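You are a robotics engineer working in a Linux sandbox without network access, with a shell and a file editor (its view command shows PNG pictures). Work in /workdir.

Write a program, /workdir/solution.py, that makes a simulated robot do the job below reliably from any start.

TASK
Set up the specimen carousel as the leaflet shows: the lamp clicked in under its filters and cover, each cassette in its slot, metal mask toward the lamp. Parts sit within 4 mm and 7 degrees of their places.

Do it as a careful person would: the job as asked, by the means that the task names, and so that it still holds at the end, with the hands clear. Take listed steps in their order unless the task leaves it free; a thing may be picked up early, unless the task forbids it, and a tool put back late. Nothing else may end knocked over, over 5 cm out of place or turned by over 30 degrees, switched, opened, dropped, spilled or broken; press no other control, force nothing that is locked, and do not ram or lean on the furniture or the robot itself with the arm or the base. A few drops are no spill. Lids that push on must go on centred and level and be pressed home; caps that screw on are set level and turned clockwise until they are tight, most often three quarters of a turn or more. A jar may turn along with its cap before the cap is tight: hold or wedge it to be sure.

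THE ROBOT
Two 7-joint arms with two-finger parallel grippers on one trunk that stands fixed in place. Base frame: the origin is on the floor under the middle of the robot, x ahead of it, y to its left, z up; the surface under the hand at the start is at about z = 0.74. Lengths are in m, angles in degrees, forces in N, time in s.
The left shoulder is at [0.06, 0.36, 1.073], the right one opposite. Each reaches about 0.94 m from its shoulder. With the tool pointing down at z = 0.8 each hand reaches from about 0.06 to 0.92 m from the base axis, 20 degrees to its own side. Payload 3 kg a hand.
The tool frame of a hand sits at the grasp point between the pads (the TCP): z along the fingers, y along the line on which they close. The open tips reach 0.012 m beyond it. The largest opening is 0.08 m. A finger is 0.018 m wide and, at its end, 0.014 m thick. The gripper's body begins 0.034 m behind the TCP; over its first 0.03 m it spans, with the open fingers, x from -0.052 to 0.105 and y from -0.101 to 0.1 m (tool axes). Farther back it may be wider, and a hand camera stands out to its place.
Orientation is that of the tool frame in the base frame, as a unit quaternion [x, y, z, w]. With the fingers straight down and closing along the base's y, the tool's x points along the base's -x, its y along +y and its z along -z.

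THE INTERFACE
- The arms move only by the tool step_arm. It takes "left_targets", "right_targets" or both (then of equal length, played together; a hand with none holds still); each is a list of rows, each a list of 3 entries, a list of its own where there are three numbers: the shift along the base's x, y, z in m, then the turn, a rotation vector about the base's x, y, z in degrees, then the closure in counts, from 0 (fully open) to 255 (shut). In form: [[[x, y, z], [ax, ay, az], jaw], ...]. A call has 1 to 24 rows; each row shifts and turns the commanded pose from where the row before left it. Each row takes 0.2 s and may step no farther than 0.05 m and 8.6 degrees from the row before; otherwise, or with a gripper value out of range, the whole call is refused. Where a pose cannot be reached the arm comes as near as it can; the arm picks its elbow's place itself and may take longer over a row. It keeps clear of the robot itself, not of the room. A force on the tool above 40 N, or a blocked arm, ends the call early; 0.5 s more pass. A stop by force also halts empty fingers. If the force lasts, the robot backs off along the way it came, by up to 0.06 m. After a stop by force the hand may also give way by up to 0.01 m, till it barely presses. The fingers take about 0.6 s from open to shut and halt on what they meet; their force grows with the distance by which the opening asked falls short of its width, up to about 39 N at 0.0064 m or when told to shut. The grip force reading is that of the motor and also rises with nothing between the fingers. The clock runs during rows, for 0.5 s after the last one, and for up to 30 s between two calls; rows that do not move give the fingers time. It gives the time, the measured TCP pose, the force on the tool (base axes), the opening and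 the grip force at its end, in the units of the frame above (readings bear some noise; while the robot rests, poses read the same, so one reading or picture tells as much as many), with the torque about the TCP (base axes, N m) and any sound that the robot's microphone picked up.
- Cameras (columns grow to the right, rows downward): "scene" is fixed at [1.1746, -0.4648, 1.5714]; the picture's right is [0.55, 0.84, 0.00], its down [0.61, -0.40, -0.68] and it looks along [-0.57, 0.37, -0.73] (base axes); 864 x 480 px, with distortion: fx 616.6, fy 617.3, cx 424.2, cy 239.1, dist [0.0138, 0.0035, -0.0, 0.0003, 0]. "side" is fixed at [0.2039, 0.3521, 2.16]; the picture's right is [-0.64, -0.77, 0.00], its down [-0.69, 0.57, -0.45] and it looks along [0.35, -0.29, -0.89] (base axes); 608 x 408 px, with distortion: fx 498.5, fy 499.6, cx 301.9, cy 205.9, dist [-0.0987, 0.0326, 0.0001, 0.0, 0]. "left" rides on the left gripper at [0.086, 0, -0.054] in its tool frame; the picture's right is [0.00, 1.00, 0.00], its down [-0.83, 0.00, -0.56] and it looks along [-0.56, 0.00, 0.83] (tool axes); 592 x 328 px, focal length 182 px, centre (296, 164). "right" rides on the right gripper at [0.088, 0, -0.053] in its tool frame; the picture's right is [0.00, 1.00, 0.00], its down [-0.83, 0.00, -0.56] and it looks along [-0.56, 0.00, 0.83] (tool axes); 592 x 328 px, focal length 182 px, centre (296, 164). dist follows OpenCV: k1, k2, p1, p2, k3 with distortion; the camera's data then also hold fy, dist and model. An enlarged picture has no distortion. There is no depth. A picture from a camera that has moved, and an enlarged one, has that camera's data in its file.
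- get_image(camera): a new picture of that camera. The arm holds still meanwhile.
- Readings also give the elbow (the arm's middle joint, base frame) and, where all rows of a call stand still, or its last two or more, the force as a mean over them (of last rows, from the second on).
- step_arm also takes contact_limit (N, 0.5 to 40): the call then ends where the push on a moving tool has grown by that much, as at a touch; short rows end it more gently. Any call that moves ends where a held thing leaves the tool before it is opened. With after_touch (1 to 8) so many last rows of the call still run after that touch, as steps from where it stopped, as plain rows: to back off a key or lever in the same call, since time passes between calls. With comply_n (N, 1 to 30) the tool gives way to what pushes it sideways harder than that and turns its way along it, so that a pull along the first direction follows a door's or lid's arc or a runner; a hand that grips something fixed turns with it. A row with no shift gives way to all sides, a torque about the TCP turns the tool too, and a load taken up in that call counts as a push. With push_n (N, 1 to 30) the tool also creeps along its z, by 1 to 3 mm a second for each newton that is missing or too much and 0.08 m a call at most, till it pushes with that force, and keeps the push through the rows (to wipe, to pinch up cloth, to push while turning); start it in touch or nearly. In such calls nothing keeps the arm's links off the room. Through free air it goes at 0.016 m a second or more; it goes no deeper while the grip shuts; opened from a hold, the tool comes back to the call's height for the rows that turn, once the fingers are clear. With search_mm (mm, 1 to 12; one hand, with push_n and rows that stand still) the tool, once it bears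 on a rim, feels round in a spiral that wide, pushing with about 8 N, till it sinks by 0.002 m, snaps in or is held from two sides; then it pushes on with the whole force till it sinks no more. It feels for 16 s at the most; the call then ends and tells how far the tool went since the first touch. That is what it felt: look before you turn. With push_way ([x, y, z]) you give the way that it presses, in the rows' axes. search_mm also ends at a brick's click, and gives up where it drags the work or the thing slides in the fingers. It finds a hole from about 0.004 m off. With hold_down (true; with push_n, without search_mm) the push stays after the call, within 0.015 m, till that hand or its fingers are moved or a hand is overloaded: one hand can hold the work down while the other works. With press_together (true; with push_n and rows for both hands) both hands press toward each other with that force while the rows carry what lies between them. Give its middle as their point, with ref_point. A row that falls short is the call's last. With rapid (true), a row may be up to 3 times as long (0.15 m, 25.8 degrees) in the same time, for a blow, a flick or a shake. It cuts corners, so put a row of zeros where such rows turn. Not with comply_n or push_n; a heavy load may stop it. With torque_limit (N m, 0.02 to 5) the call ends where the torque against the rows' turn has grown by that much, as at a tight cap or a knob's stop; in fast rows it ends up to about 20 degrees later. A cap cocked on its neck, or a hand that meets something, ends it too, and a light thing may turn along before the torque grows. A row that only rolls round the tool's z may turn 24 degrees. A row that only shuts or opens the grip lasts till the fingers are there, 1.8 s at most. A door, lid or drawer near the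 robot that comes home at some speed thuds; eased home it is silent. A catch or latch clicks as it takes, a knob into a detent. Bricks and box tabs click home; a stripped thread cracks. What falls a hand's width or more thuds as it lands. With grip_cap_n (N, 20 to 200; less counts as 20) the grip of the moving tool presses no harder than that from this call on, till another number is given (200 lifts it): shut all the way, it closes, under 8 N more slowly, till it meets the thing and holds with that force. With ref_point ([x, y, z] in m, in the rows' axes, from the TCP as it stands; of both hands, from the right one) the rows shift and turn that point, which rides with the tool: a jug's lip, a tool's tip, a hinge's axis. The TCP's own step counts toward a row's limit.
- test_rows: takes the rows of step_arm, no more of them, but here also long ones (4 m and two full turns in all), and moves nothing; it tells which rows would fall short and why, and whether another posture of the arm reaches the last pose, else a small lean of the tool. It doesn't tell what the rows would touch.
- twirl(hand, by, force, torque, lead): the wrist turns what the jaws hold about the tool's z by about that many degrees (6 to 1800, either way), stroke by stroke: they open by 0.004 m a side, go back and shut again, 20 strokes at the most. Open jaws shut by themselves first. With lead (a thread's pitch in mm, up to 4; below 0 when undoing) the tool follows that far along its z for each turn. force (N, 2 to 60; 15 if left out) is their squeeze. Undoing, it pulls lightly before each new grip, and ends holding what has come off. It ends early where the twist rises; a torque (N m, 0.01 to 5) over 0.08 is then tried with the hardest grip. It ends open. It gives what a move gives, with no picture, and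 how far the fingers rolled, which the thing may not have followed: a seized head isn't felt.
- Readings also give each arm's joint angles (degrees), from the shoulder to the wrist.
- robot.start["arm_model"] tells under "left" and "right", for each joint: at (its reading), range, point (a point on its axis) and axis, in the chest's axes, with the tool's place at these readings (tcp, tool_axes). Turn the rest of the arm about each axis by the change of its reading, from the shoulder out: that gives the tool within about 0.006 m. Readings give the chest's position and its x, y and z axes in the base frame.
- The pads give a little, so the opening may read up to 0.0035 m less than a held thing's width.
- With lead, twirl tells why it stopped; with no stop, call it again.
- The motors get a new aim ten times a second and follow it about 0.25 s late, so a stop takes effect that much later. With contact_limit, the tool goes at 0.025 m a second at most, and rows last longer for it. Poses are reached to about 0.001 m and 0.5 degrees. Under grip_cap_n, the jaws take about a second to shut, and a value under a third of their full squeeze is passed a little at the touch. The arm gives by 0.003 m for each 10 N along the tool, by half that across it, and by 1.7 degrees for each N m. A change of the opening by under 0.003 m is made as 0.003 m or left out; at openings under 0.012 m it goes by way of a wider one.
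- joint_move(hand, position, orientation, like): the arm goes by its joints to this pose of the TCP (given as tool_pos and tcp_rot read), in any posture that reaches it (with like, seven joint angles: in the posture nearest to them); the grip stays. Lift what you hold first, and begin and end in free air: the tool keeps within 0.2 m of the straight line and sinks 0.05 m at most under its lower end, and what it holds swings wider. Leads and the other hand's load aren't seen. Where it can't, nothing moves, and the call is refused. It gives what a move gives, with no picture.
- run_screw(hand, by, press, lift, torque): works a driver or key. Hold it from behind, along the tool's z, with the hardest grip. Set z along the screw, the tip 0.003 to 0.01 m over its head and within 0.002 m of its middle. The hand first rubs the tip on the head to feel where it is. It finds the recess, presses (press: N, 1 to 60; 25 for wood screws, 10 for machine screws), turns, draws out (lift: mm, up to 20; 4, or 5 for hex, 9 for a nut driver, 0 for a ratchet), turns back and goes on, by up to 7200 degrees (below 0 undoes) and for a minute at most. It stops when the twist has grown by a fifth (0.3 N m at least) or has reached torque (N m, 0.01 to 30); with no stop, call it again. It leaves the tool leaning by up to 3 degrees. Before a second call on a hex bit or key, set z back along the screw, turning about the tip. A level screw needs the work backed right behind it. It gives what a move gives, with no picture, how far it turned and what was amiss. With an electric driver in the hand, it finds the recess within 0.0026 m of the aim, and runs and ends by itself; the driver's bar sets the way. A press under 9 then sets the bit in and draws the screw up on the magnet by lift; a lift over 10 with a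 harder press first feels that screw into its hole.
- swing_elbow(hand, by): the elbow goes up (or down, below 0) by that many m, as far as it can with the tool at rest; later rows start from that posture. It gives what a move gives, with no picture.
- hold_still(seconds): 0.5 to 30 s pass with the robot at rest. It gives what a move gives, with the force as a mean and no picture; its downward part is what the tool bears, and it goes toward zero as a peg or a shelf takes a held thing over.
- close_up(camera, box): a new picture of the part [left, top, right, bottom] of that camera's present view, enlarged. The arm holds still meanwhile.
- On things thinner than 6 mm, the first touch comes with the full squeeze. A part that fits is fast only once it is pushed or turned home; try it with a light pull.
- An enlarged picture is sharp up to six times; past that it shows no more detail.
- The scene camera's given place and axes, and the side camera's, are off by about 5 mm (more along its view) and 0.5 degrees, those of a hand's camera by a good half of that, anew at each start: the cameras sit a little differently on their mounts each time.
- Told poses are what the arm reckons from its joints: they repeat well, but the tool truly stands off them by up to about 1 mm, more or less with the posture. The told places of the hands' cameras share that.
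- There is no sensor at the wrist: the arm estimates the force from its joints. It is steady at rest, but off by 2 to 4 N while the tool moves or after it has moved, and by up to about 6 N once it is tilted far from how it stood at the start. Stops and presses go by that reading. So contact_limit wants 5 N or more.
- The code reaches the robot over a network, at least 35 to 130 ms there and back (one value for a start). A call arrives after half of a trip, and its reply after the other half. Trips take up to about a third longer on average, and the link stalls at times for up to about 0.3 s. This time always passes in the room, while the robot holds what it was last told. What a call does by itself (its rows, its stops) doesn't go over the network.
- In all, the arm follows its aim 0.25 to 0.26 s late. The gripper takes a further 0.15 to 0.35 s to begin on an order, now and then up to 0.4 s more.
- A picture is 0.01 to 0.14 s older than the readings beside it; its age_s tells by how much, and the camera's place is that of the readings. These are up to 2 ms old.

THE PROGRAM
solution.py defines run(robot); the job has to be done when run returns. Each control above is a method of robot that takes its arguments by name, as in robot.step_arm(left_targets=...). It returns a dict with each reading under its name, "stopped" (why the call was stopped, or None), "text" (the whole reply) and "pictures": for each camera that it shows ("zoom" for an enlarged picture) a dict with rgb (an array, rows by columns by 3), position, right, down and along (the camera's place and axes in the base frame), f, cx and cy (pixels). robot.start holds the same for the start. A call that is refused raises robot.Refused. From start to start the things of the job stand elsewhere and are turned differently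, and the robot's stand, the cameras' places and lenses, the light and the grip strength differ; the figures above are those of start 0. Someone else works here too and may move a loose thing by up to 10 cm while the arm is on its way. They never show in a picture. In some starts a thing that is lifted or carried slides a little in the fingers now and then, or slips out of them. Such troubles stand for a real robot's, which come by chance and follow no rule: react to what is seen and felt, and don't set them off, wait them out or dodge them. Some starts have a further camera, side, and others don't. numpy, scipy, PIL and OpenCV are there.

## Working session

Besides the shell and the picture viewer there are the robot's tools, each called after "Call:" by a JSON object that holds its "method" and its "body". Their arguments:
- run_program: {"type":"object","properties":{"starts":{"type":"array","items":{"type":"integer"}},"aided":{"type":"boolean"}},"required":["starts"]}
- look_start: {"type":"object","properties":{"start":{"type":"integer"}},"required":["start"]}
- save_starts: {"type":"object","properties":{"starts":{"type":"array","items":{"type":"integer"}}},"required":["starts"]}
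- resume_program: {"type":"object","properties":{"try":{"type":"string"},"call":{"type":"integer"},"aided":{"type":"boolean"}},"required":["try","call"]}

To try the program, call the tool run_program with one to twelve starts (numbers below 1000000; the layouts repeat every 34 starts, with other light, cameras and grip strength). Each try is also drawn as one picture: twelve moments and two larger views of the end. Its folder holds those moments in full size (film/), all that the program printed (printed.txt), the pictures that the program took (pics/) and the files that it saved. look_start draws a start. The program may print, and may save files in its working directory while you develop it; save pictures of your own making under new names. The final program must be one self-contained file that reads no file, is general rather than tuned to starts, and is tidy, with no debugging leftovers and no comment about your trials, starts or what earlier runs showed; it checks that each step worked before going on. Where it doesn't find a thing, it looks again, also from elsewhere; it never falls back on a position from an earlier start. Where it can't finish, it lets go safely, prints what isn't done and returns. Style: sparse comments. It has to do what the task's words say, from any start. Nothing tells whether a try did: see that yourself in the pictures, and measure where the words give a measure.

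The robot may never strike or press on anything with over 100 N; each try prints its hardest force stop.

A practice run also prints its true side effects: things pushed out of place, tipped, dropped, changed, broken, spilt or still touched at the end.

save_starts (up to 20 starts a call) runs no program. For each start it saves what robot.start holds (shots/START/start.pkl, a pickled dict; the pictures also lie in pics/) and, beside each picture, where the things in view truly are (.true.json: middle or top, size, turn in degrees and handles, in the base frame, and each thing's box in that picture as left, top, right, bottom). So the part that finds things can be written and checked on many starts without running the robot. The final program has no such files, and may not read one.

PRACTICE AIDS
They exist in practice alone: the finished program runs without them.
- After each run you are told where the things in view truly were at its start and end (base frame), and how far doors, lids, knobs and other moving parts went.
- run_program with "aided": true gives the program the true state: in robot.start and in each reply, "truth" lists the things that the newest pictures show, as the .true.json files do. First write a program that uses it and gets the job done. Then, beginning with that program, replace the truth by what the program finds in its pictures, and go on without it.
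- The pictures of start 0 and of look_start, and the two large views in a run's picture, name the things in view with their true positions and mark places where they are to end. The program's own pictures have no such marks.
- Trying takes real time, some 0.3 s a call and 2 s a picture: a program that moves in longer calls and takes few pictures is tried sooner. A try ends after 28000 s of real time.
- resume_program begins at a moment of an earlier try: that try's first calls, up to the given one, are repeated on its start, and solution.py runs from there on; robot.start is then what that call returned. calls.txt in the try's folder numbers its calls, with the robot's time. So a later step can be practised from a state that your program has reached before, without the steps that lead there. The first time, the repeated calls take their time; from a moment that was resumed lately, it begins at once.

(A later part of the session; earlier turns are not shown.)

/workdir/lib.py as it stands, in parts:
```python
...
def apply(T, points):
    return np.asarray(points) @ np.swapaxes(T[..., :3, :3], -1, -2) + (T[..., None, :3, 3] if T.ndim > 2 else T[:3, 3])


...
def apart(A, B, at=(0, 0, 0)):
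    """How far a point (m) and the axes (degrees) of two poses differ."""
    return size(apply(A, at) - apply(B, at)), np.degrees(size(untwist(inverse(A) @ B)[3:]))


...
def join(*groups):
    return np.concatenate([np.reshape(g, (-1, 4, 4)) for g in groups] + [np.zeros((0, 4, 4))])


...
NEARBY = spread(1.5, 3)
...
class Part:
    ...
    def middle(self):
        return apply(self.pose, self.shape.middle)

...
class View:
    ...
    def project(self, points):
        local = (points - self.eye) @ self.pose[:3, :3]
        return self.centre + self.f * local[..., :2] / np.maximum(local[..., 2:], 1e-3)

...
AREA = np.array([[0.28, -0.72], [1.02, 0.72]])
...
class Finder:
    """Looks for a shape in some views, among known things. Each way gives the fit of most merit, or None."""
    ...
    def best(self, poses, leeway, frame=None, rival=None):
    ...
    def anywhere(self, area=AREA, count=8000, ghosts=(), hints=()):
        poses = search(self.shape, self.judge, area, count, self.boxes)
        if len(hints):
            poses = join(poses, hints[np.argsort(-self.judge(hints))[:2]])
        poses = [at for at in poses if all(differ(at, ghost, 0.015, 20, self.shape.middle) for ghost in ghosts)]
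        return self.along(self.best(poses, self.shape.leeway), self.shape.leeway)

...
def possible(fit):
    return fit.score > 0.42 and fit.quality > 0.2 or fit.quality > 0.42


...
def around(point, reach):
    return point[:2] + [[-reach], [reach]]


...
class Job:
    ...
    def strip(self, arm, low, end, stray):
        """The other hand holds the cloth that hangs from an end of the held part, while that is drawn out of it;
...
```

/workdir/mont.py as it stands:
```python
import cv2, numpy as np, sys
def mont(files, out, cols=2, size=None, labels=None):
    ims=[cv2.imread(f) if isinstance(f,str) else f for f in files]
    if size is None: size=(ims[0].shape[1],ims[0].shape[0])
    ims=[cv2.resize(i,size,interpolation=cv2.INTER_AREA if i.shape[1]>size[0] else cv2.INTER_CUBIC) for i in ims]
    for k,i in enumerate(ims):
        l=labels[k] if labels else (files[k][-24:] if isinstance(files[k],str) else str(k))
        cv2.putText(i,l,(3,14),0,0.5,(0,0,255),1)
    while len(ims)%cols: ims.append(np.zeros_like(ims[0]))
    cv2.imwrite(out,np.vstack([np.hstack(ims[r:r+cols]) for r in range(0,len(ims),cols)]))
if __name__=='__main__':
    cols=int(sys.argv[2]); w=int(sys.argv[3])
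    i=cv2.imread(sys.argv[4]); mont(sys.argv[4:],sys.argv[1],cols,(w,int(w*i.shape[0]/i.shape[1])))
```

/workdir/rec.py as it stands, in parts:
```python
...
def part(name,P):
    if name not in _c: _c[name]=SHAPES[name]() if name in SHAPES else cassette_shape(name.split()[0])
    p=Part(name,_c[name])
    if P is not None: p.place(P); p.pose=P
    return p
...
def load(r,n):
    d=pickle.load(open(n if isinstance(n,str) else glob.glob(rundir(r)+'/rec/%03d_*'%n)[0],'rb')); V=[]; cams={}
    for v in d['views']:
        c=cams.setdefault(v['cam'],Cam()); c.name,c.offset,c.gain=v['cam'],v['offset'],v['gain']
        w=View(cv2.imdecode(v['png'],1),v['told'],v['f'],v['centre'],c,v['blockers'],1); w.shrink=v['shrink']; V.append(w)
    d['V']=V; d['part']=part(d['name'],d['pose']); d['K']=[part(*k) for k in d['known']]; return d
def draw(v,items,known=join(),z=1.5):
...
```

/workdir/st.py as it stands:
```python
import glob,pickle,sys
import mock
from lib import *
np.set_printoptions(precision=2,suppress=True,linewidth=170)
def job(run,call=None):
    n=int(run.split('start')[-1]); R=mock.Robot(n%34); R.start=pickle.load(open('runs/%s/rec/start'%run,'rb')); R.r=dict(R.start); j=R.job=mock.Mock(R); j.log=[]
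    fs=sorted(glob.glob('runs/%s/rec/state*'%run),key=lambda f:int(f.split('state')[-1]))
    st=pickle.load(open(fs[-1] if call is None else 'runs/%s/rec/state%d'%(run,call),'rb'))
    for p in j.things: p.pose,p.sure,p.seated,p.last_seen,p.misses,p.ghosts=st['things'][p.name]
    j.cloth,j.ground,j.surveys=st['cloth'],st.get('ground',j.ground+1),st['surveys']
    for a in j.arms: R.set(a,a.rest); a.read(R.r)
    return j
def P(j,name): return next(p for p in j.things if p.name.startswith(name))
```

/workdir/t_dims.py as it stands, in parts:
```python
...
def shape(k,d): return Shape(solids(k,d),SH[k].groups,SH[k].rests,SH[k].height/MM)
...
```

```bash
cd /workdir && for s in 124 129; do echo == $s; grep -E "MOVE|!!|PUSH|stock|put_down|trails|False|REFUSED|left the tool" runs/040_start$s/log.txt | cut -c1-130; done
```

```text
== 124
  78.5 stock black ? cloth 20
  78.5 MOVE #92 lamp []
 138.7 MOVE #118 narrow filter []
 170.4 MOVE #144 wide filter []
 204.2 MOVE #170 cover []
 231.0 MOVE #195 green cassette []
 254.3 stock black ? cloth 19
 285.7     trails_cloth False
 331.8 MOVE #287 red cassette []
 331.8 MOVE #287 blue cassette ['red cassette']
 360.2   put_down True
 418.8 MOVE #357 black cassette []
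 463.0 stock black ? cloth 20
 463.0 !! the black cassette wasn't found
 463.0 MOVE #431 black cassette []
 522.5 stock  cloth 19
 547.2 !! the black cassette isn't where it was
 547.2 MOVE #514 black cassette []
 563.2 stock  cloth 19
 575.2 !! the black cassette isn't where it was
 575.2 MOVE #548 black cassette []
 593.0 stock black ? cloth 19
 648.7 stock black ? cloth 19
 648.7 !! the black cassette wasn't found
 648.7 MOVE #660 black cassette []
 681.7 stock black ? cloth 19
 733.5 stock black ? cloth 20
 733.5 !! the black cassette wasn't found
 733.5 MOVE #770 black cassette []
 770.1 stock black ? cloth 20
 825.5 stock black ? cloth 19
 825.5 !! the black cassette wasn't found
 825.5 MOVE #883 black cassette []
 874.5 stock black ? cloth 19
 921.6 stock black ? cloth 19
 921.6 !! the black cassette wasn't found
 921.6 MOVE #996 black cassette []
 967.9 stock black ? cloth 19
1020.6 stock black ? cloth 20
1020.6 !! the black cassette wasn't found
1020.6 MOVE #1109 orange cassette []
1061.4 stock black ? cloth 22
1127.1 MOVE #1196 purple cassette []
1186.7 !! the purple cassette didn't go in
1186.7 MOVE #1241 purple cassette []
1202.8 MOVE #1255 yellow cassette []
1202.8 MOVE #1255 pink cassette ['yellow cassette']
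1233.5   put_down True
1293.6 MOVE #1324 teal cassette []
1364.9 MOVE #1382 pink cassette []
1421.4 MOVE #1428 blue cassette []
1511.9 MOVE #1498 black cassette []
1534.5 stock black ? cloth 22
1587.7 stock  cloth 21
1613.8     trails_cloth False
1683.4 !! The carousel is set up.
== 129
  70.5 stock pink ? cloth 19
  70.5 MOVE #87 lamp []
 130.9 MOVE #113 narrow filter []
 163.3 MOVE #139 wide filter []
 198.0 MOVE #165 cover []
 210.0    #175 step_arm stopped in row 5 (left hand): the held thing left the tool; the commanded pose is now the  [] [array([ 3.3
 211.2 !! the cover slipped out of the left hand
 214.9 MOVE #178 cover []
 231.7 stock pink ? cloth 19
 244.4 !! the cover isn't where it was
 248.1 MOVE #220 cover []
 268.4 stock pink ? cloth 19
 302.1 MOVE #281 green cassette []
 368.9 MOVE #333 red cassette []
 391.4    REFUSED joint_move it found no way there; nothing moved right [ 69.3   8.7 141.4] [ 28.9  19.5   1.3  67.1  56.5  45.7 -
 438.2 MOVE #382 black cassette []
 470.0 stock  cloth 22
 518.6    #455 joint_move stopped (left hand): the held thing left the tool; the commanded pose is now the measured  ['heard: thud
 519.8 !! the black cassette slipped out of the left hand
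 521.0 MOVE #457 black cassette []
 536.9 stock  cloth 25
 606.5 MOVE #542 orange cassette []
 629.9    #557 step_arm stopped in row 3 (right hand): the held thing left the tool; the commanded pose is now the ['heard: thud']
 631.1 !! the orange cassette slipped out of the right hand
 632.1 MOVE #559 orange cassette []
 654.6 stock  cloth 20
 678.9     trails_cloth False
 736.6 MOVE #662 purple cassette []
 756.5    #676 joint_move stopped (right hand): the held thing left the tool; the commanded pose is now the measured ['heard: thud
 757.7 !! the purple cassette slipped out of the right hand
 758.9 MOVE #678 purple cassette []
 785.5 stock  cloth 23
 815.8 stock  cloth 22
 836.5    #773 step_arm stopped in row 1 (right hand): the held thing left the tool; the commanded pose is now the ['heard: thud']
 842.1 !! the purple cassette slipped out of the right hand
 843.2 MOVE #779 purple cassette []
 870.1 stock  cloth 23
 930.4 MOVE #863 yellow cassette []
 983.1    REFUSED joint_move it found no way there; nothing moved left [ 76.   12.3 100.7] [  18.8   39.2   -0.    70.2   -0.4   7
1006.6 MOVE #915 teal cassette []
1040.0 stock  cloth 22
1097.2 MOVE #1004 pink cassette []
1097.2 MOVE #1004 blue cassette ['pink cassette']
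1124.8   put_down True
1146.4    REFUSED joint_move it found no way there; nothing moved right [ 60.1   3.1 163.5] [28.7  8.5  1.6 59.7 59.3 43.2 29.8] f
1193.0 MOVE #1077 blue cassette []
1262.8 !! The carousel is set up.
```

```bash
cd /workdir && grep -n "black" runs/040_start124/log.txt | cut -c1-170 | sed -n '1,14p;30,60p'; cat top.py; sed -n 1,303p src/e_vision.py | grep -n "def \|^class " | tr '\n' ';'
```

```text
1:  78.5 stock black ? cloth 20
66: 254.3 stock black ? cloth 19
117: 418.8 MOVE #357 black cassette []
118: 463.0 stock black ? cloth 20
119: 463.0 !! the black cassette wasn't found
120: 463.0 MOVE #431 black cassette []
122: 547.2   60 sight black s0.41 q0.05/0.05 n192 moved 0.0 0.0 err [160.5 644.7 -69.3] tilt 109.9/0 yaw -87.6 UNSURE
123: 547.2 !! the black cassette isn't where it was
124: 547.2 MOVE #514 black cassette []
126: 563.2     look_for black cassette off 272 mm 150 deg roll -5 err [157.1 376.4 -26.6] tilt 9.4/0 yaw -55.5 rack [ 635.2 -210.6  750.3]
127: 575.2   62 sight black s0.29 q0.19/0.19 n202 moved 0.0 0.0 err [157.1 376.4 -26.6] tilt 9.4/0 yaw -55.5 UNSURE
128: 575.2 !! the black cassette isn't where it was
129: 575.2 MOVE #548 black cassette []
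130: 593.0 stock black ? cloth 19
146: 967.9 stock black ? cloth 19
147:1020.6 stock black ? cloth 20
148:1020.6 !! the black cassette wasn't found
152:1061.4 stock black ? cloth 22
310:1511.9 MOVE #1498 black cassette []
311:1534.5 stock black ? cloth 22
314:1587.7     look_for black cassette off 768 mm 138 deg roll -0 err [ 0.6 -0.2 -0.6] tilt 92.9/93 yaw 0.3 rack [ 635.1 -210.8  750.3]
315:1597.4   161 sight black s0.75 q0.67/0.67 n186 moved 0.6 0.5 err [ 0.2  0.  -0.1] tilt 93.1/93 yaw 0.3 
316:1597.4   close_on #1614 right black cassette cost 0.6 w 38 open 49 tip [ 3.5  0.  32. ] z [10.  0. -0.]
317:1600.9   162 sight black s0.87 q0.69/0.66 n372 moved 0.7 0.6 err [ 0.4  0.7 -0.1] tilt 93.7/93 yaw 0.4 
321:1613.8   163 sight_load black s0.65 q0.53/0.53 n180 moved 0.8 1.1 err [ 0.3 -0.7  0.3] tilt 92.9/93 yaw 0.2 
322:1626.6   164 sight_load black s0.81 q0.52/0.51 n362 moved 0.8 0.2 err [ 0.6 -0.3  0.6] tilt 50.0/50 yaw -0.2 
323:1627.8   165 sight_load black s0.79 q0.50/0.50 n369 moved 0.3 0.1 err [ 0.4 -0.2  0.2] tilt 49.9/50 yaw -0.2 
325:1634.2   166 sight_load black s0.82 q0.47/0.43 n353 moved 0.7 0.2 err [ 0.7 -0.   1.1] tilt 50.0/50 yaw -0.2 
327:1648.0   167 sight_load black s0.42 q0.53/0.53 n174 moved 0.3 0.4 err [ 0.8 -0.1  0.7] tilt 0.9/1 yaw -0.1 
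329:1653.6   168 sight_load black s0.29 q0.62/0.62 n174 moved 0.5 0.5 err [ 0.5 -0.4  1. ] tilt 0.6/1 yaw 0.4 
331:1654.6   169 sight_load black s0.29 q0.61/0.61 n168 moved 0.9 0.2 err [ 0.1 -0.4  2. ] tilt 0.3/1 yaw -0.3 
335:1662.4   170 gauge black s0.29 q0.60/0.60 n203 moved 0.3 0.1 err [ 0.7 -0.6  0.2] tilt 0.1/0 yaw -0.0 
339:1676.6   173 gauge black s0.58 q0.35/0.45 n662 moved 0.8 0.3 err [ 0.6 -1.3 -0.5] tilt 0.3/0 yaw -0.2 
from st import *
def top(j,centre,extra=(),span=0.17,px=420):
    im=np.full((px,px,3),255,np.uint8); s=px/2/span
    def uv(p): return np.int32(np.c_[px/2-(p[:,1]-centre[1])*s,px/2-(p[:,0]-centre[0])*s])
    col=dict(red=(0,0,255),green=(0,160,0),black=(0,0,0),orange=(0,140,255),purple=(160,0,160),yellow=(0,200,220),teal=(160,160,0),pink=(200,150,255),blue=(255,0,0),rack=(255,170,120))
    for B,c in [(j.cloth,(220,220,170))]+[(t.boxes,col.get(t.name.split()[0],(130,130,130))) for t in j.things]+list(extra):
        for b in B: cv2.polylines(im,[cv2.convexHull(uv(apply(b,CUBE)))],True,c,1)
    return im
if __name__=='__main__':
    from mont import mont
    ims=[]
    for a in sys.argv[1:]:
        r,c,n=a.split(':'); j=job(r,int(c) if c else None); ims.append(top(j,P(j,n).middle))
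    mont(ims,'v/a.png',3,(420,420),sys.argv[1:])
7:class Judge:;11:    def __init__(self, shape, views, known):;40:    def __call__(self, poses, only=None):;61:def guesses(shape, view, found, area, count):;84:def distinct(shape, poses, scores, count, gap=0.012, crowd=99):;97:def climb(shape, judge, poses, steps, tries=20):;115:def search(shape, judge, area, count, known):;134:def outline(shape, at, view, known):;154:def edges_near(view, points, normals, paints, reach):;175:def rates(points, normals, frame):;185:class Fit:;188:    def __init__(self, shape, start, views, known, leeway=FREE, frame=None, reaches=(4, 3, 2, 1.2, 0.8), cameras=()):;222:class Finder:;225:    def __init__(self, shape, views, known):;230:    def best(self, poses, leeway, frame=None, rival=None):;243:    def along(self, fit, leeway):;251:    def near(self, at):;258:    def anywhere(self, area=AREA, count=8000, ghosts=(), hints=()):;265:    def in_hand(self, at, tool):;280:def possible(fit):;284:def rough(fit):;289:def likely(fit):;293:def certain(fit):;297:def borne_out(fit):;302:def around(point, reach):;
```

```bash
cd /workdir && python3 rec.py 040_start124 161 162 && cp v/a.png v/b.png && ls runs/040_start124/film && python3 - <<'E'
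import glob,json,os
for f in sorted(glob.glob('shots/22/pics/*scene*.true.json')+glob.glob('shots/22/*.true.json'))[:1]:
    print(f); d=json.load(open(f))
    for t in (d if isinstance(d,list) else d.get('things',d)): print(t['name'],t.get('centre'),t.get('yaw'),t.get('tilt'))
E
sed -n 1,132p src/e_vision.py; sed -n 222,303p src/e_vision.py
```

```text
00_0s.png
01_54s.png
02_116s.png
03_184s.png
04_267s.png
05_410s.png
06_569s.png
07_849s.png
08_998s.png
09_1230s.png
10_1437s.png
11_1684s.png
shots/22/pics/000_scene.true.json
specimen carousel [0.558, 0.053, 0.769] 13.0 0
panel cassette [0.677, -0.299, 0.754] 176.0 93
swatch cassette [0.623, -0.155, 0.767] -89.0 72
swatch cassette [0.601, -0.334, 0.756] -8.0 97
swatch cassette [0.676, -0.278, 0.763] -160.0 87
swatch cassette [0.726, -0.079, 0.753] -100.0 92
swatch cassette [0.779, -0.194, 0.754] 139.0 96
swatch cassette [0.576, -0.153, 0.759] -179.0 84
swatch cassette [0.636, -0.225, 0.768] 16.0 83
swatch cassette [0.415, -0.355, 0.746] 89.0 89
narrow filter [0.626, 0.232, 0.792] 102.0 0
wide filter [0.542, 0.36, 0.801] -91.0 0
lamp cover [0.718, 0.375, 0.759] 8.0 0
xenon lamp [0.647, 0.357, 0.791] -91.0 0
parts tray [0.616, 0.303, 0.749] -91.0 0
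leaflet [0.878, 0.341, 0.873] -89.0 0
# ---------------------------------------------------------------- finding and measuring

COVERED = 150
AREA = np.array([[0.28, -0.72], [1.02, 0.72]])


class Judge:
    """Scores poses of a shape by how its spots land on their paints. A spot that may be covered neither fits nor
    misses, but the telling paint has to show where no known thing and no large patch of it explains it."""

    def __init__(self, shape, views, known):
        self.views = views
        groups = shape.groups + [[("", *row[1:]) for row in shape.telling]]
        rows = [(g, *row) for g, group in enumerate(groups) for row in group]
        names = sorted({row[1] for row in rows})
        self.points, self.normals = (np.float32(np.concatenate([row[k] for row in rows])) for k in (2, 3))
        group, layer, weight = np.concatenate(
            [[(g, names.index(paint), w)] * len(points) for g, paint, points, _, w in rows]).T
        self.layer = layer.astype(np.int32)
        self.weights = np.float32((group[:, None] == np.arange(len(groups))) * weight[:, None])
        self.powers = np.r_[np.full(len(shape.groups), 1 / len(shape.groups)), 0.3]
        self.maps = []
        for view in views:
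            covered = view.cover(join(view.blockers, *[part.boxes[part.shape.underlay:] for part in known]))
            floor = np.uint8(COVERED * np.maximum(covered, view.paint_map("teal") / 255 * ("teal" not in names)))
            layers = []
            for name in names:
                paint = name or shape.telling[0][0]
                layer = np.maximum(view.paint_map(paint), floor * bool(name))
                if paint in PAINT:
                    taken = view.cover(join(view.blockers, *[part.pose @ boxes for part in known for other, boxes
                                                             in part.shape.painted if ALIKE[other, PAINT[paint]]]))
                    if not name and paint in ("black", "ink", "teal", "metal"):
                        taken |= cv2.dilate(cv2.blur(layer, (121, 121)), np.ones((61, 61))) > 170
                        taken = cv2.dilate(np.uint8(taken), np.ones((5, 5))) > 0 if paint == "metal" else taken
                    layer[taken] = np.minimum(layer[taken], COVERED if name else 30)
                layers.append(layer)
            self.maps.append(np.array(layers))

    def __call__(self, poses, only=None):
        hits = np.zeros((len(poses), self.weights.shape[1]), np.float32)
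        seen = hits + 0.15 * self.weights.sum(0)
        for view, maps in zip(self.views, self.maps):
            if only not in (None, view):
                continue
            T = np.float32(inverse(view.pose) @ poses)
            x, y, z = (T[:, k, :3] @ self.points.T + T[:, k, 3:] for k in range(3))
            eye = inverse(T)[:, :3, 3].astype(np.float32)
            facing = unit(eye) @ self.normals.T + np.float32(size(self.normals) == 0)
            centre, f = np.float32((view.centre + 0.5) * view.shrink), np.float32(view.f * view.shrink)
            z = f / np.maximum(z, 0.01)
            u, v = (x * z + centre[0]).astype(np.int32), (y * z + centre[1]).astype(np.int32)
            _, height, width = maps.shape
            weight = np.clip(2.5 * facing - 0.25, 0, 1) * ((u > 0) & (u < width) & (v > 0) & (v < height))
            found = maps.take((self.layer * height + v) * width + u, mode="clip")
            hits += (found * weight) @ self.weights / 255
            seen += weight @ self.weights
        return np.prod((hits / seen + 0.05) ** self.powers, axis=1)


def guesses(shape, view, found, area, count):
    """Poses at rest that put a spot of the shape's telling paint on a pixel of that paint."""
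    rows, columns = np.nonzero(found > COVERED)
    rays = view.rays((np.c_[columns, rows] + 0.5) / view.shrink - 0.5)
    ground = view.eye + rays * (TABLE + 0.03 - view.eye[2]) / np.minimum(rays[:, 2:], -1e-3)
    chance = ((ground[:, :2] > area[0]) & (ground[:, :2] < area[1])).all(1) * 1.0
    if not chance.any():
        return join()
    chance /= cv2.blur(found, (31, 31))[rows, columns] + 30.0
    chance *= cv2.blur(view.paint_map("metal"), (31, 31))[rows, columns] + 10.0
    rays = rays[RANDOM.choice(len(rays), count, p=chance / chance.sum())]
    kinds = RANDOM.choice(len(shape.rests), count, p=[rest[0] for rest in shape.rests])
    _, tilt, roll, spread, low, high = np.array(shape.rests, float)[kinds].T
    roll += 180 * RANDOM.integers(2, size=count) + 1.5 * spread * RANDOM.normal(size=count)
    poses = turn(Z, 360 * RANDOM.random(count)) @ turn(Y, tilt + spread * RANDOM.normal(size=count)) @ turn(Z, roll)
    points = np.concatenate([row[1] for row in shape.telling])
    lever = (poses[:, :3, :3] @ (points[RANDOM.integers(len(points), size=count)] - shape.middle)[..., None])[..., 0]
    height = TABLE + RANDOM.uniform(low, high) * MM + lever[:, 2]
    middle = view.eye + rays * ((height - view.eye[2]) / rays[:, 2])[:, None] - lever
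    poses[:, :3, 3] = middle - poses[:, :3, :3] @ shape.middle
    return poses


def distinct(shape, poses, scores, count, gap=0.012, crowd=99):
    """The best poses, leaving out those close to a better one, and with no more than `crowd` in any one place."""
    marks = apply(poses, shape.middle + [(0, 0, shape.height / 2), (0, 0, -shape.height / 2), (0.01, 0, 0)])
    order, kept = np.argsort(-scores)[:6000], []
    company = np.zeros(len(poses))
    while len(order) and len(kept) < count:
        kept.append(order[0])
        away = size(marks[order] - marks[order[0]])
        company[order] += away[:, 2] < 0.05
        order = order[(away[:, :3 - shape.is_round].max(1) > gap) & (company[order] < crowd)]
    return poses[kept], scores[kept]


def climb(shape, judge, poses, steps, tries=20):
    """Improves each pose by random steps of the given sizes (m)."""
    freedom = np.minimum(shape.leeway / FREE, 1) * [1, 1, 0.7, 1.5, 1.5, 1] / ([1] * 3 + [shape.radius] * 3)
    for step in steps:
        moves = RANDOM.normal(size=(len(poses), tries, 6)) * freedom * step
        moves *= RANDOM.random(moves.shape) < 0.6
        moves[:, 0] = 0
        middles = pose(apply(poses, shape.middle[None]))
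        trials = middles @ twist(moves) @ inverse(middles) @ poses[:, None]
        if not shape.upright:
            trials[:, 1:4] = poses[:, None] @ shape.flips[1:]
            lowest = (trials[..., 2, :3] @ shape.corners.T).min(-1) + trials[..., 2, 3]
            trials[..., 2, 3] += np.maximum(0, TABLE - 3 * MM - lowest)
        scores = judge(trials.reshape(-1, 4, 4)).reshape(-1, tries)
        poses = trials[np.arange(len(poses)), scores.argmax(1)]
    return poses, scores.max(1)


def search(shape, judge, area, count, known):
    """The few likeliest poses of a shape among the known boxes."""
    poses = [join()]
    for view, maps in zip(judge.views, judge.maps):
        tried = guesses(shape, view, maps[0], area, count)
        poses.append(tried[np.argsort(-judge(tried, view))[:count // 15]])
    poses = join(*poses)
    if not shape.upright:
        poses = poses[clearance(pose(apply(poses, shape.middle[None])) @ box(1, 1, 1), known) > -0.012]
    if not len(poses):
        return poses
    kept = 6 + count // 5000
    poses, _ = distinct(shape, poses, judge(poses), 9 * kept, crowd=25)
    poses, _ = distinct(shape, *climb(shape, judge, poses, np.array([8, 6, 5, 4, 4, 3]) * MM), 2 * kept, crowd=6)
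    poses, scores = climb(shape, judge, poses, np.array([4, 3, 3, 2, 2, 1.5, 1, 1]) * MM, 40)
    poses, scores = distinct(shape, poses, scores, kept, crowd=3)
    return poses[scores > 0.7 * scores[0]]

class Finder:
    """Looks for a shape in some views, among known things. Each way gives the fit of most merit, or None."""

    def __init__(self, shape, views, known):
        self.shape, self.views = shape, views
        self.judge = Judge(shape, views, known)
        self.boxes = join(*[part.boxes for part in known])

    def best(self, poses, leeway, frame=None, rival=None):
        fits = [Fit(self.shape, start, self.views, self.boxes, leeway, frame) for start in poses]
        for fit in fits:
            sunk = TABLE - apply(fit.pose, self.shape.corners)[:, 2].min()
            crushed = -clearance((fit.pose @ self.shape.boxes)[None], self.boxes)[0]
            clashes = not self.shape.upright and max(sunk, crushed) > 6 * MM
            fit.score = self.judge(fit.pose[None])[0] * (0.7 if clashes else 1)
            fit.merit = fit.score ** 2 * fit.quality * min(1, fit.quality / 0.3) ** 2
        if rival:
            fits = [rival] + [fit for fit in fits
                              if fit.merit > 1.1 * rival.merit and fit.quality > rival.quality + 0.02]
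        return max(fits, key=lambda fit: fit.merit, default=None)

    def along(self, fit, leeway):
        """Tries the shape slid along its axis and turned over, which long edges alone don't tell apart."""
        if not fit or not len(self.shape.variants):
            return fit
        slid = fit.pose @ self.shape.variants
        slid, _ = distinct(self.shape, slid, self.judge(slid), 4, 0.007)
        return self.best(climb(self.shape, self.judge, slid, [1.5 * MM] * 2)[0], leeway, rival=fit)

    def near(self, at):
        fit = self.best([at], np.minimum(NEARBY, self.shape.leeway))
        if fit.quality < 0.4 and fit.count:
            starts, _ = climb(self.shape, self.judge, join(at, at, at), np.array([4, 3, 2, 2, 1]) * MM, 30)
            fit = self.best(starts, self.shape.leeway, rival=fit)
        return fit

    def anywhere(self, area=AREA, count=8000, ghosts=(), hints=()):
        poses = search(self.shape, self.judge, area, count, self.boxes)
        if len(hints):
            poses = join(poses, hints[np.argsort(-self.judge(hints))[:2]])
        poses = [at for at in poses if all(differ(at, ghost, 0.015, 20, self.shape.middle) for ghost in ghosts)]
        return self.along(self.best(poses, self.shape.leeway), self.shape.leeway)

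    def in_hand(self, at, tool):
        """A held part may have slid or swung between the pads."""
        pads = tool @ pose(5 * MM * Z)
        fit = self.best([at], self.shape.play, pads)
        slid = pads @ SLIDES @ inverse(pads) @ at
        slid, _ = distinct(self.shape, slid, self.judge(slid), 3, 0.005)
        other = self.best(slid, self.shape.play, pads, rival=fit)
        if not self.shape.is_round:
            return other
        play = np.maximum(self.shape.play, spread((0, 0, 1.5), 0))
        rivals = [(self.best([raised(at, height * MM)], play, pads), 0.07) for height in (4, -4, -8, -12)]
        better = [rival for rival, margin in rivals + [(other, 0.15)] if rival.quality > fit.quality + margin]
        return max(better, key=lambda rival: rival.quality, default=fit)


def possible(fit):
    return fit.score > 0.42 and fit.quality > 0.2 or fit.quality > 0.42


def rough(fit):
    """Enough for a large thing while the cameras' places are still a little off."""
    return fit.score > 0.66 and fit.quality > 0.1


def likely(fit):
    return fit.score > 0.55 and fit.quality > 0.24


def certain(fit):
    return fit.score > 0.55 and fit.quality > 0.29 and fit.merit > 0.125


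def borne_out(fit):
    """Whether a fit that began where the thing was expected shows it to be there."""
    return fit.quality > 0.25 and fit.score > 0.25 or fit.quality > 0.42


def around(point, reach):
    return point[:2] + [[-reach], [reach]]
```

View /workdir/v/b.png

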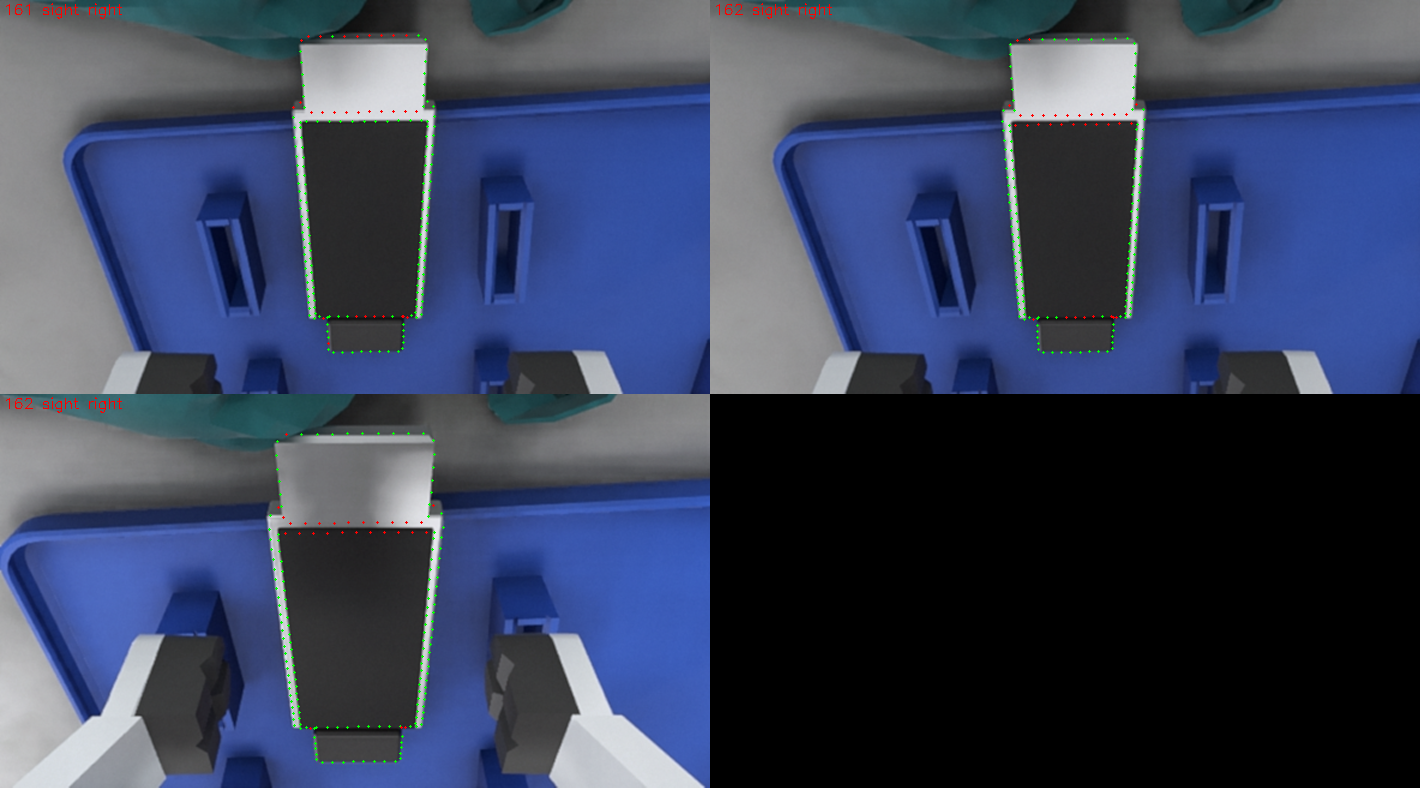

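```bash
cd /workdir && ls runs/040_start124/rec | grep stock | tr '\n' ' '; cat > t_hid.py <<'E'
from rec import *
import sys
true=load('040_start124',161)['pose']
ims=[]
for f in sorted(glob.glob('runs/040_start124/rec/*stock*'))[:7]:
    d=load('040_start124',f); K=[k for k in d['K'] if 'black' not in k.name]
    sh=part('black cassette',None).shape
    F=Finder(sh,d['V'],K); fit=F.best([true],NEARBY)
    out='%s views %d true: s%.2f q%.2f n%d off %.1f'%(f[-24:],len(d['V']),fit.score,fit.quality,fit.count,apart(true,fit.pose,sh.middle)[0]*1e3)
    for c in (8000,24000):
        g=F.anywhere(AREA,c)
        if g: out+=' | found s%.2f q%.2f m%.3f at %s'%(g.score,g.quality,g.merit,apply(g.pose,sh.middle))
    print(out)
    if len(ims)<6:
        for v in d['V']:
            u=v.project(apply(true,sh.middle[None]))[0]
            if 60<u[0]<v.rgb.shape[1]-60 and 60<u[1]<v.rgb.shape[0]-60 and len(ims)<6:
                im=draw(v,[(sh,true)],join(*[k.boxes for k in K]),2); x,y=np.int32(u*2); ims.append(im[max(0,y-120):y+120,max(0,x-160):x+160])
mont(ims,'v/a.png',3,(480,360),['']*len(ims))
E
python3 t_hid.py
```

```text
001_stock_carousel.pkl 032_stock_carousel.pkl 058_stock_carousel.pkl 059_stock_carousel.pkl 061_stock_carousel.pkl 063_stock_carousel.pkl 064_stock_carousel.pkl 065_stock_carousel.pkl 066_stock_carousel.pkl 067_stock_carousel.pkl 068_stock_carousel.pkl 069_stock_carousel.pkl 070_stock_carousel.pkl 071_stock_carousel.pkl 072_stock_carousel.pkl 075_stock_carousel.pkl 158_stock_carousel.pkl 160_stock_carousel.pkl c/001_stock_carousel.pkl views 8 true: s0.49 q0.54 n571 off 0.6 | found s0.57 q0.10 m0.004 at [ 0.29 -0.68  0.76] | found s0.54 q0.21 m0.032 at [ 0.67 -0.34  0.75]
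c/032_stock_carousel.pkl views 4 true: s0.48 q0.50 n395 off 1.0 | found s0.45 q0.09 m0.002 at [ 0.61 -0.02  0.75] | found s0.62 q0.06 m0.001 at [ 0.63 -0.02  0.77]
c/058_stock_carousel.pkl views 8 true: s0.48 q0.52 n512 off 0.5 | found s0.57 q0.21 m0.032 at [ 0.67 -0.34  0.75] | found s0.51 q0.08 m0.001 at [0.33 0.66 0.76]
c/059_stock_carousel.pkl views 8 true: s0.49 q0.54 n551 off 0.5 | found s0.48 q0.20 m0.021 at [0.79 0.71 0.77] | found s0.50 q0.19 m0.019 at [0.81 0.74 0.75]
c/061_stock_carousel.pkl views 3 true: s0.02 q0.00 n0 off 0.0 | found s0.65 q0.12 m0.007 at [0.51 0.13 0.76] | found s0.60 q0.13 m0.008 at [0.59 0.22 0.8 ]
c/063_stock_carousel.pkl views 4 true: s0.02 q0.00 n0 off 0.0 | found s0.50 q0.14 m0.008 at [1.03 0.53 0.75] | found s0.34 q0.14 m0.004 at [1.01 0.53 0.76]
c/064_stock_carousel.pkl views 8 true: s0.49 q0.55 n481 off 0.5 | found s0.56 q0.08 m0.002 at [0.67 0.69 0.76] | found s0.39 q0.23 m0.019 at [1.   0.36 0.79]
```

View /workdir/v/a.png

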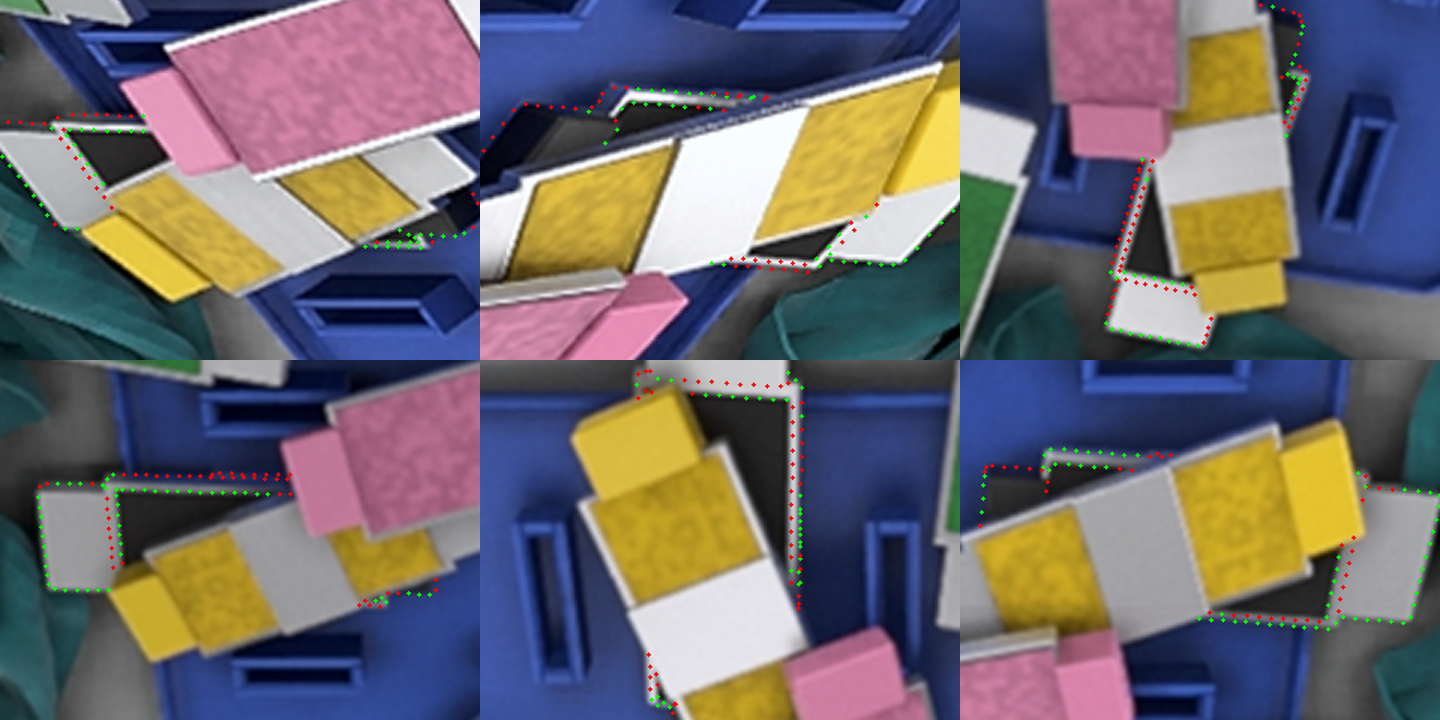

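```bash
cd /workdir && cat > t_hid.py <<'E'
from rec import *
import sys,time
true=load('040_start124',161)['pose']
for f in sorted(glob.glob('runs/040_start124/rec/*stock*'))[:4]:
    d=load('040_start124',f); K=[k for k in d['K'] if 'black' not in k.name]
    sh=part('black cassette',None).shape
    F=Finder(sh,d['V'],K)
    for k in K:
        if 'cassette' in k.name and 0.755<k.middle[2]<0.8:
            for r in (0.04,0.06):
                t=time.time(); g=F.anywhere(around(k.middle,r),8000)
                if g: print(f[-24:-19],k.name[:6],'%.3f'%k.middle[2],r,'s%.2f q%.2f m%.3f off %.0f'%(g.score,g.quality,g.merit,apart(true,g.pose,sh.middle)[0]*1e3),possible(g),'%.1fs'%(time.time()-t))
E
python3 t_hid.py; grep -n "def covers" -A14 src/f_plan.py; grep -n "def table_colours" -A40 src/d_camera.py; grep -n "^class Part" -A48 src/c_shapes.py
```

```text
c/001 green  0.756 0.04 s0.36 q0.08 m0.001 off 87 False 1.2s
c/001 green  0.756 0.06 s0.53 q0.09 m0.003 off 51 False 1.2s
c/001 red ca 0.767 0.06 s0.32 q0.14 m0.003 off 231 False 1.1s
c/001 yellow 0.763 0.04 s0.52 q0.54 m0.146 off 1 True 1.2s
c/001 yellow 0.763 0.06 s0.52 q0.54 m0.145 off 1 True 1.1s
c/001 pink c 0.768 0.06 s0.52 q0.54 m0.145 off 1 True 1.5s
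c/001 blue c 0.760 0.06 s0.45 q0.05 m0.000 off 257 False 1.4s
c/032 green  0.756 0.04 s0.56 q0.11 m0.004 off 48 False 1.0s
c/032 green  0.756 0.06 s0.55 q0.11 m0.004 off 46 False 0.9s
c/032 red ca 0.767 0.06 s0.41 q0.07 m0.001 off 208 False 0.5s
c/032 yellow 0.763 0.04 s0.40 q0.16 m0.007 off 41 False 0.7s
c/032 yellow 0.763 0.06 s0.38 q0.10 m0.001 off 42 False 0.7s
c/032 pink c 0.768 0.06 s0.50 q0.50 m0.128 off 1 True 0.6s
c/058 yellow 0.764 0.04 s0.54 q0.21 m0.028 off 40 True 0.9s
c/058 yellow 0.764 0.06 s0.38 q0.16 m0.007 off 40 False 1.0s
c/058 pink c 0.768 0.06 s0.51 q0.52 m0.135 off 1 True 0.9s
c/059 yellow 0.763 0.04 s0.52 q0.53 m0.143 off 0 True 1.0s
c/059 yellow 0.763 0.06 s0.52 q0.54 m0.144 off 0 True 1.0s
c/059 pink c 0.768 0.06 s0.52 q0.53 m0.144 off 0 True 1.0s
159:def covers(other, part):
160-    """Whether the other thing would be lifted along with the part."""
161-    lifted = raised(part.pose, np.array([[4], [8], [14], [22], [35], [50]]) * MM)[:, None] @ part.shape.boxes
162-    return clearance(lifted, other.boxes).min() < -2.5 * MM and other.middle[2] > part.middle[2] - 8 * MM
163-
164-
165-def seat_tracks(arm, part, holds, place, fixed):
166-    """For each way to hold a part: how it is best turned at its place, the postures from there up, and the cost."""
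167-    turns = part.shape.turns
168-    tools = join(place @ turns @ holds[:, None])
169-    heights = np.arange(0.045, 0.2, 0.005)
170-    clear = clearance(raised(place, heights[:, None])[:, None] @ part.shape.boxes, fixed) > 0.022
171-    width = part.shape.grips["width"][0]
172-    postures, cost = follow(arm, [tools, raised(tools, heights[clear.argmax()])], hand_boxes(width + 9 * MM), fixed, MM)
173-    if not part.shape.is_round:
305:class Part:
306-    """A thing, and for a part its seat on the carousel, how deep that is (mm) and the push (N) that it takes."""
307-
308-    def __init__(self, name, shape, seat=None, mouth=0, push=7):
309-        self.name, self.shape = name, shape
310-        self.seat, self.mouth, self.push = seat, mouth * MM, push
311-        self.pose = self.last_seen = self.vetted = None
312-        self.sure = self.seated = self.stuck = False
313-        self.misses, self.pushes, self.ghosts = [], [], []
314-
315-    def place(self, at):
316-        """Takes a new pose; what a part's symmetry leaves open is kept as it was."""
317-        up = Z if self.pose is None or abs(at[2, 2]) > 0.9 else self.pose[:3, 2]
318-        if self.shape.reversible and at[:3, 2] @ up < 0:
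319-            at = at @ self.shape.flips[1]
320-        if self.shape.is_round and self.pose is not None:
321-            at = pose(at[:3, 3], aligned(at[:3, 2], self.pose[:3, 0] + 1e-6))
322-        self.pose, self.sure = at, True
323-        self.last_seen = self.middle
324-        return self
325-
326-    def lose(self):
327-        self.last_seen, self.pose, self.sure = self.middle, None, False
328-
329-    def off(self, at, gap, tilt):
330-        """Whether it is farther than that (m, degrees) from a pose."""
331-        away, turned = apart(at, self.pose, self.shape.middle)
332-        return away > gap or (angle(at[:3, 2], self.pose[:3, 2]) if self.shape.is_round else turned) > tilt
333-
334-    @property
335-    def stands(self):
336-        return angle(self.pose[:3, 2], Z) < 12
337-
338-    @property
339-    def looks(self):
340-        return self.shape.standing if self.stands else self.shape
341-
342-    @property
343-    def middle(self):
344-        return apply(self.pose, self.shape.middle)
345-
346-    @property
347-    def boxes(self):
348-        return join() if self.pose is None else self.pose @ self.shape.boxes
```

```bash
cd /workdir && cat runs/0[23]*/log.txt runs/040*/log.txt 2>/dev/null | grep " grasp " | python3 -c "
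import sys,collections,numpy as np
D=collections.defaultdict(list)
for l in sys.stdin:
    w=l.split(); a,b=map(float,w[3].split('/')); D[b].append(a-b)
for b,v in sorted(D.items()):
    v=np.array(v); print(b,len(v),'pct',np.percentile(v,[1,10,50,90,99]).round(1),'top',np.sort(v[v<4])[-12:].round(1))
"; grep -n "def table_colours" -A44 src/*.py | cut -d- -f2- | cut -c1-150
```

```text
15.5 57 pct [-1.1 -0.8 -0.6 -0.4 -0.3] top [-0.4 -0.4 -0.4 -0.4 -0.4 -0.4 -0.4 -0.3 -0.3 -0.3 -0.3 -0.3]
21.6 58 pct [-1.1 -0.9 -0.7 -0.5 -0.4] top [-0.6 -0.5 -0.5 -0.5 -0.5 -0.5 -0.5 -0.5 -0.5 -0.5 -0.4 -0.3]
25.6 536 pct [-0.5 -0.4 -0.4 -0.1  4.6] top [0.7 3.4 3.7 3.7 3.7 3.7 3.7 3.7 3.7 3.7 3.7 3.7]
31.0 48 pct [-1.4 -1.1 -1.  -0.7  2.5] top [-0.8 -0.8 -0.8 -0.8 -0.8 -0.8 -0.7 -0.7 -0.6 -0.6 -0.6 -0.4]
31.8 54 pct [-0.7 -0.6 -0.4 -0.1 -0.1] top [-0.2 -0.2 -0.2 -0.1 -0.1 -0.1 -0.1 -0.1 -0.1 -0.1 -0.1 -0.1]
37.5 554 pct [-1.5 -0.5 -0.1  0.1  2.4] top [0.3 0.4 0.5 0.5 2.1 2.4 2.4 2.7 3.1 3.1 3.1 3.1]
50.0 55 pct [-0.7 -0.6 -0.3 -0.1  0. ] top [-0.2 -0.2 -0.2 -0.2 -0.2 -0.2 -0.1 -0.1 -0.1 -0.1  0.   0. ]
src/f_plan.py:244:def table_colours(views):
245-    """For each point of the grid: the shares of teal and of grey, or NaN where no view shows it."""
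246-    points = GRID.reshape(-1, 3)
247-    found, seen = np.zeros((2, len(points))), np.zeros(len(points))
248-    for view in views:
249-        pixels = view.project(points)
250-        shown = view.holds(pixels) & (angle(view.eye - points, Z) < 55)
251-        u, v = np.int32(pixels[shown] * view.shrink).T
252-        shown[shown] = ~view.cover(view.blockers)[v, u]
253-        found += MATCH[[[PAINT["teal"]], [PAINT["metal"]]], colour_codes(view.colours(pixels[None]))] * shown
254-        seen += shown
255-    return (found / np.where(seen, seen, np.nan)).reshape(2, *GRID.shape[:2])
256-
257-
258-def cloth_boxes(teal):
259-    strips = []
260-    for row, covered in zip(GRID / MM, cv2.morphologyEx(np.uint8(teal > 0.4), cv2.MORPH_OPEN, np.ones((5, 5)))):
261-        for first, after in np.flatnonzero(np.diff(np.r_[0, covered, 0])).reshape(-1, 2):
262-            strips.append(pose(row[0] * (MM, 0, MM)) @ box(5, (row[first, 1] - 5, row[after - 1, 1] + 5), (14, 40)))
263-    return join(*strips)
```

```bash
cd /workdir && grep -H " grasp " runs/0[234]*/log.txt | python3 -c "
import sys
for l in sys.stdin:
    w=l.split(); i=w.index('grasp'); a,b=map(float,w[i+2].split('/'))
    if 0.6<a-b<3.05: print(l.strip()[5:])
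"; sed -n 236,262p src/b_arm.py
```

```text
023_start27/log.txt: 573.9     grasp right 26.3/25.6 True
031_start51/log.txt: 465.8     grasp left 40.2/37.5 True
031_start51/log.txt: 641.9     grasp left 39.6/37.5 True
031_start51/log.txt: 693.6     grasp left 39.9/37.5 True
040_start109/log.txt: 760.1     grasp right 39.9/37.5 True
        self.check(self.play(rows * (12 // count), rapid=True))

    def swing_to(self, q):
        """Goes to a posture by the joints, in short legs, as a long joint move may take a way of its own."""
        for posture in np.linspace(self.q, q, int(np.abs(q - self.q).max() / np.radians(80)) + 2)[1:]:
            self.leg(posture)

    def leg(self, q):
        """One joint move; where that is refused, rows along the same way."""
        goal = self.chain.forward(q[None])[0][0]
        try:
            reply = self.call(self.robot.joint_move, hand=self.name, position=goal[:3, 3].tolist(),
                              orientation=Rotation.from_matrix(goal[:3, :3]).as_quat().tolist(),
                              like=np.degrees(q).tolist())
        except Trouble:
            path = self.chain.forward(np.linspace(self.q, q, 41))[0][:, :3, 3]
            count = int(max(np.abs(q - self.q).sum() / 0.14, 40 * size(np.diff(path, axis=0)).max() / 0.035)) + 2
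            reply = self.through(self.chain.forward(np.linspace(self.q, q, count))[0])
        self.check(reply, goal)

    def set_jaws(self, opening):
        jaw = int(np.clip(round(255 * (1 - opening / FULL_OPENING)), 0, 255))
        self.shut = False
        if jaw != self.jaw or abs(self.opening - opening) > 3 * MM:
            self.jaw = jaw
            self.pause()
```

```bash
cd /workdir && grep -n -B4 -A7 -E "grasp left (40.2|39.6|39.9)" runs/031_start51/log.txt | cut -c1-165; tail -3 runs/031_start51/log.txt
```

```text
133- 444.2 MOVE #381 black cassette []
134- 452.8   67 sight black s0.73 q0.69/0.69 n203 moved 1.5 0.9 err [-0.1 -0.9  0.7] tilt 90.8/90 yaw -0.1 
135- 452.8   close_on #387 left black cassette cost 6.5 w 38 open 50 tip [-2.7  0.5 32. ] z [-9.8  1.7 -0. ]
136- 457.6   68 sight black s0.85 q0.69/0.64 n390 moved 0.7 0.5 err [-0.3 -1.4  1. ] tilt 91.3/90 yaw -0.2 
137: 465.8     grasp left 40.2/37.5 True
138- 467.4 !! the black cassette slipped out of the left hand
139- 471.1 MOVE #396 black cassette []
140- 490.0   69 recheck blue s0.92 q0.45/0.02 n482 moved 7.7 5.3 err [ 0.2  0.2 -0.7] tilt 91.0/91 yaw 0.2 
141- 490.0   70 recheck rack s0.76 q0.39/0.42 n1451 moved 3.2 0.9  
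142- 490.0 stock  cloth 22
143- 501.3   72 sight black s0.73 q0.59/0.59 n201 moved 1.8 2.2 err [0.3 0.5 1.6] tilt 91.1/90 yaw -0.5 
144- 505.4   73 sight black s0.73 q0.66/0.66 n201 moved 1.3 0.9 err [ 0.  -0.7  1.1] tilt 91.6/90 yaw -0.3 
--
167- 615.7     look_for black cassette off 2 mm 0 deg roll -24 err [0.6 0.7 0. ] tilt 89.9/90 yaw 0.2 rack [ 683.5 -159.9  750.4]
168- 625.8   84 sight black s0.74 q0.57/0.57 n202 moved 1.3 1.3 err [ 0.2 -0.6  0.4] tilt 90.7/90 yaw -0.2 
169- 625.8   close_on #562 left black cassette cost 6.4 w 38 open 50 tip [-5.6  2.  59. ] z [-9.4  3.4 -0. ]
170- 633.4   85 sight black s0.84 q0.60/0.59 n397 moved 0.7 0.8 err [ 0.1 -1.  -0.1] tilt 90.0/90 yaw 0.1 
171: 641.9     grasp left 39.6/37.5 True
172- 643.5 !! the black cassette slipped out of the left hand
173- 647.2 MOVE #570 black cassette []
174- 669.9 stock  cloth 29
175- 681.2   87 sight black s0.73 q0.57/0.57 n202 moved 1.6 1.1 err [ 0.4 -0.7  0.5] tilt 90.4/90 yaw 0.3 
176- 681.2   close_on #610 left black cassette cost 7.4 w 38 open 50 tip [-5.6  2.  59. ] z [-9.4  3.4 -0. ]
177- 685.1   88 sight black s0.84 q0.59/0.59 n397 moved 0.7 0.7 err [ 0.3 -1.2  0. ] tilt 89.9/90 yaw 0.6 
178: 693.6     grasp left 39.9/37.5 True
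179- 696.5   89 sight_load black s0.68 q0.52/0.52 n174 moved 1.3 6.4 err [-0.2  0.2  1. ] tilt 90.3/90 yaw -0.3 
180- 704.4   90 sight_load black s0.56 q0.46/0.35 n340 moved 1.1 0.5 err [ 0.7 -0.7 -0.3] tilt 45.2/45 yaw -0.5 
181- 705.7   91 sight_load black s0.52 q0.42/0.27 n343 moved 0.7 0.1 err [-0.7 -0.3 -0.3] tilt 45.2/45 yaw -0.5 
182- 709.4     grasp right 25.2/25.6 True
183- 711.9   92 sight_load black s0.74 q0.48/0.38 n370 moved 0.7 0.3 err [ 0.2 -0.1  0.2] tilt 45.1/45 yaw -0.2 
184- 711.9   hand_over True
185- 720.2   93 sight_load black s0.44 q0.45/0.45 n174 moved 1.1 0.4 err [ 0.2  0.3 -1. ] tilt 0.8/1 yaw -0.1 
1129.9   169 gauge cover s0.25 q0.67/0.50 n356 moved 0.5 0.4 err [0.4 0.4 0.5] tilt 0.4/0 
1137.7 !! The carousel is set up.
1137.7 ALL IN PLACE
```

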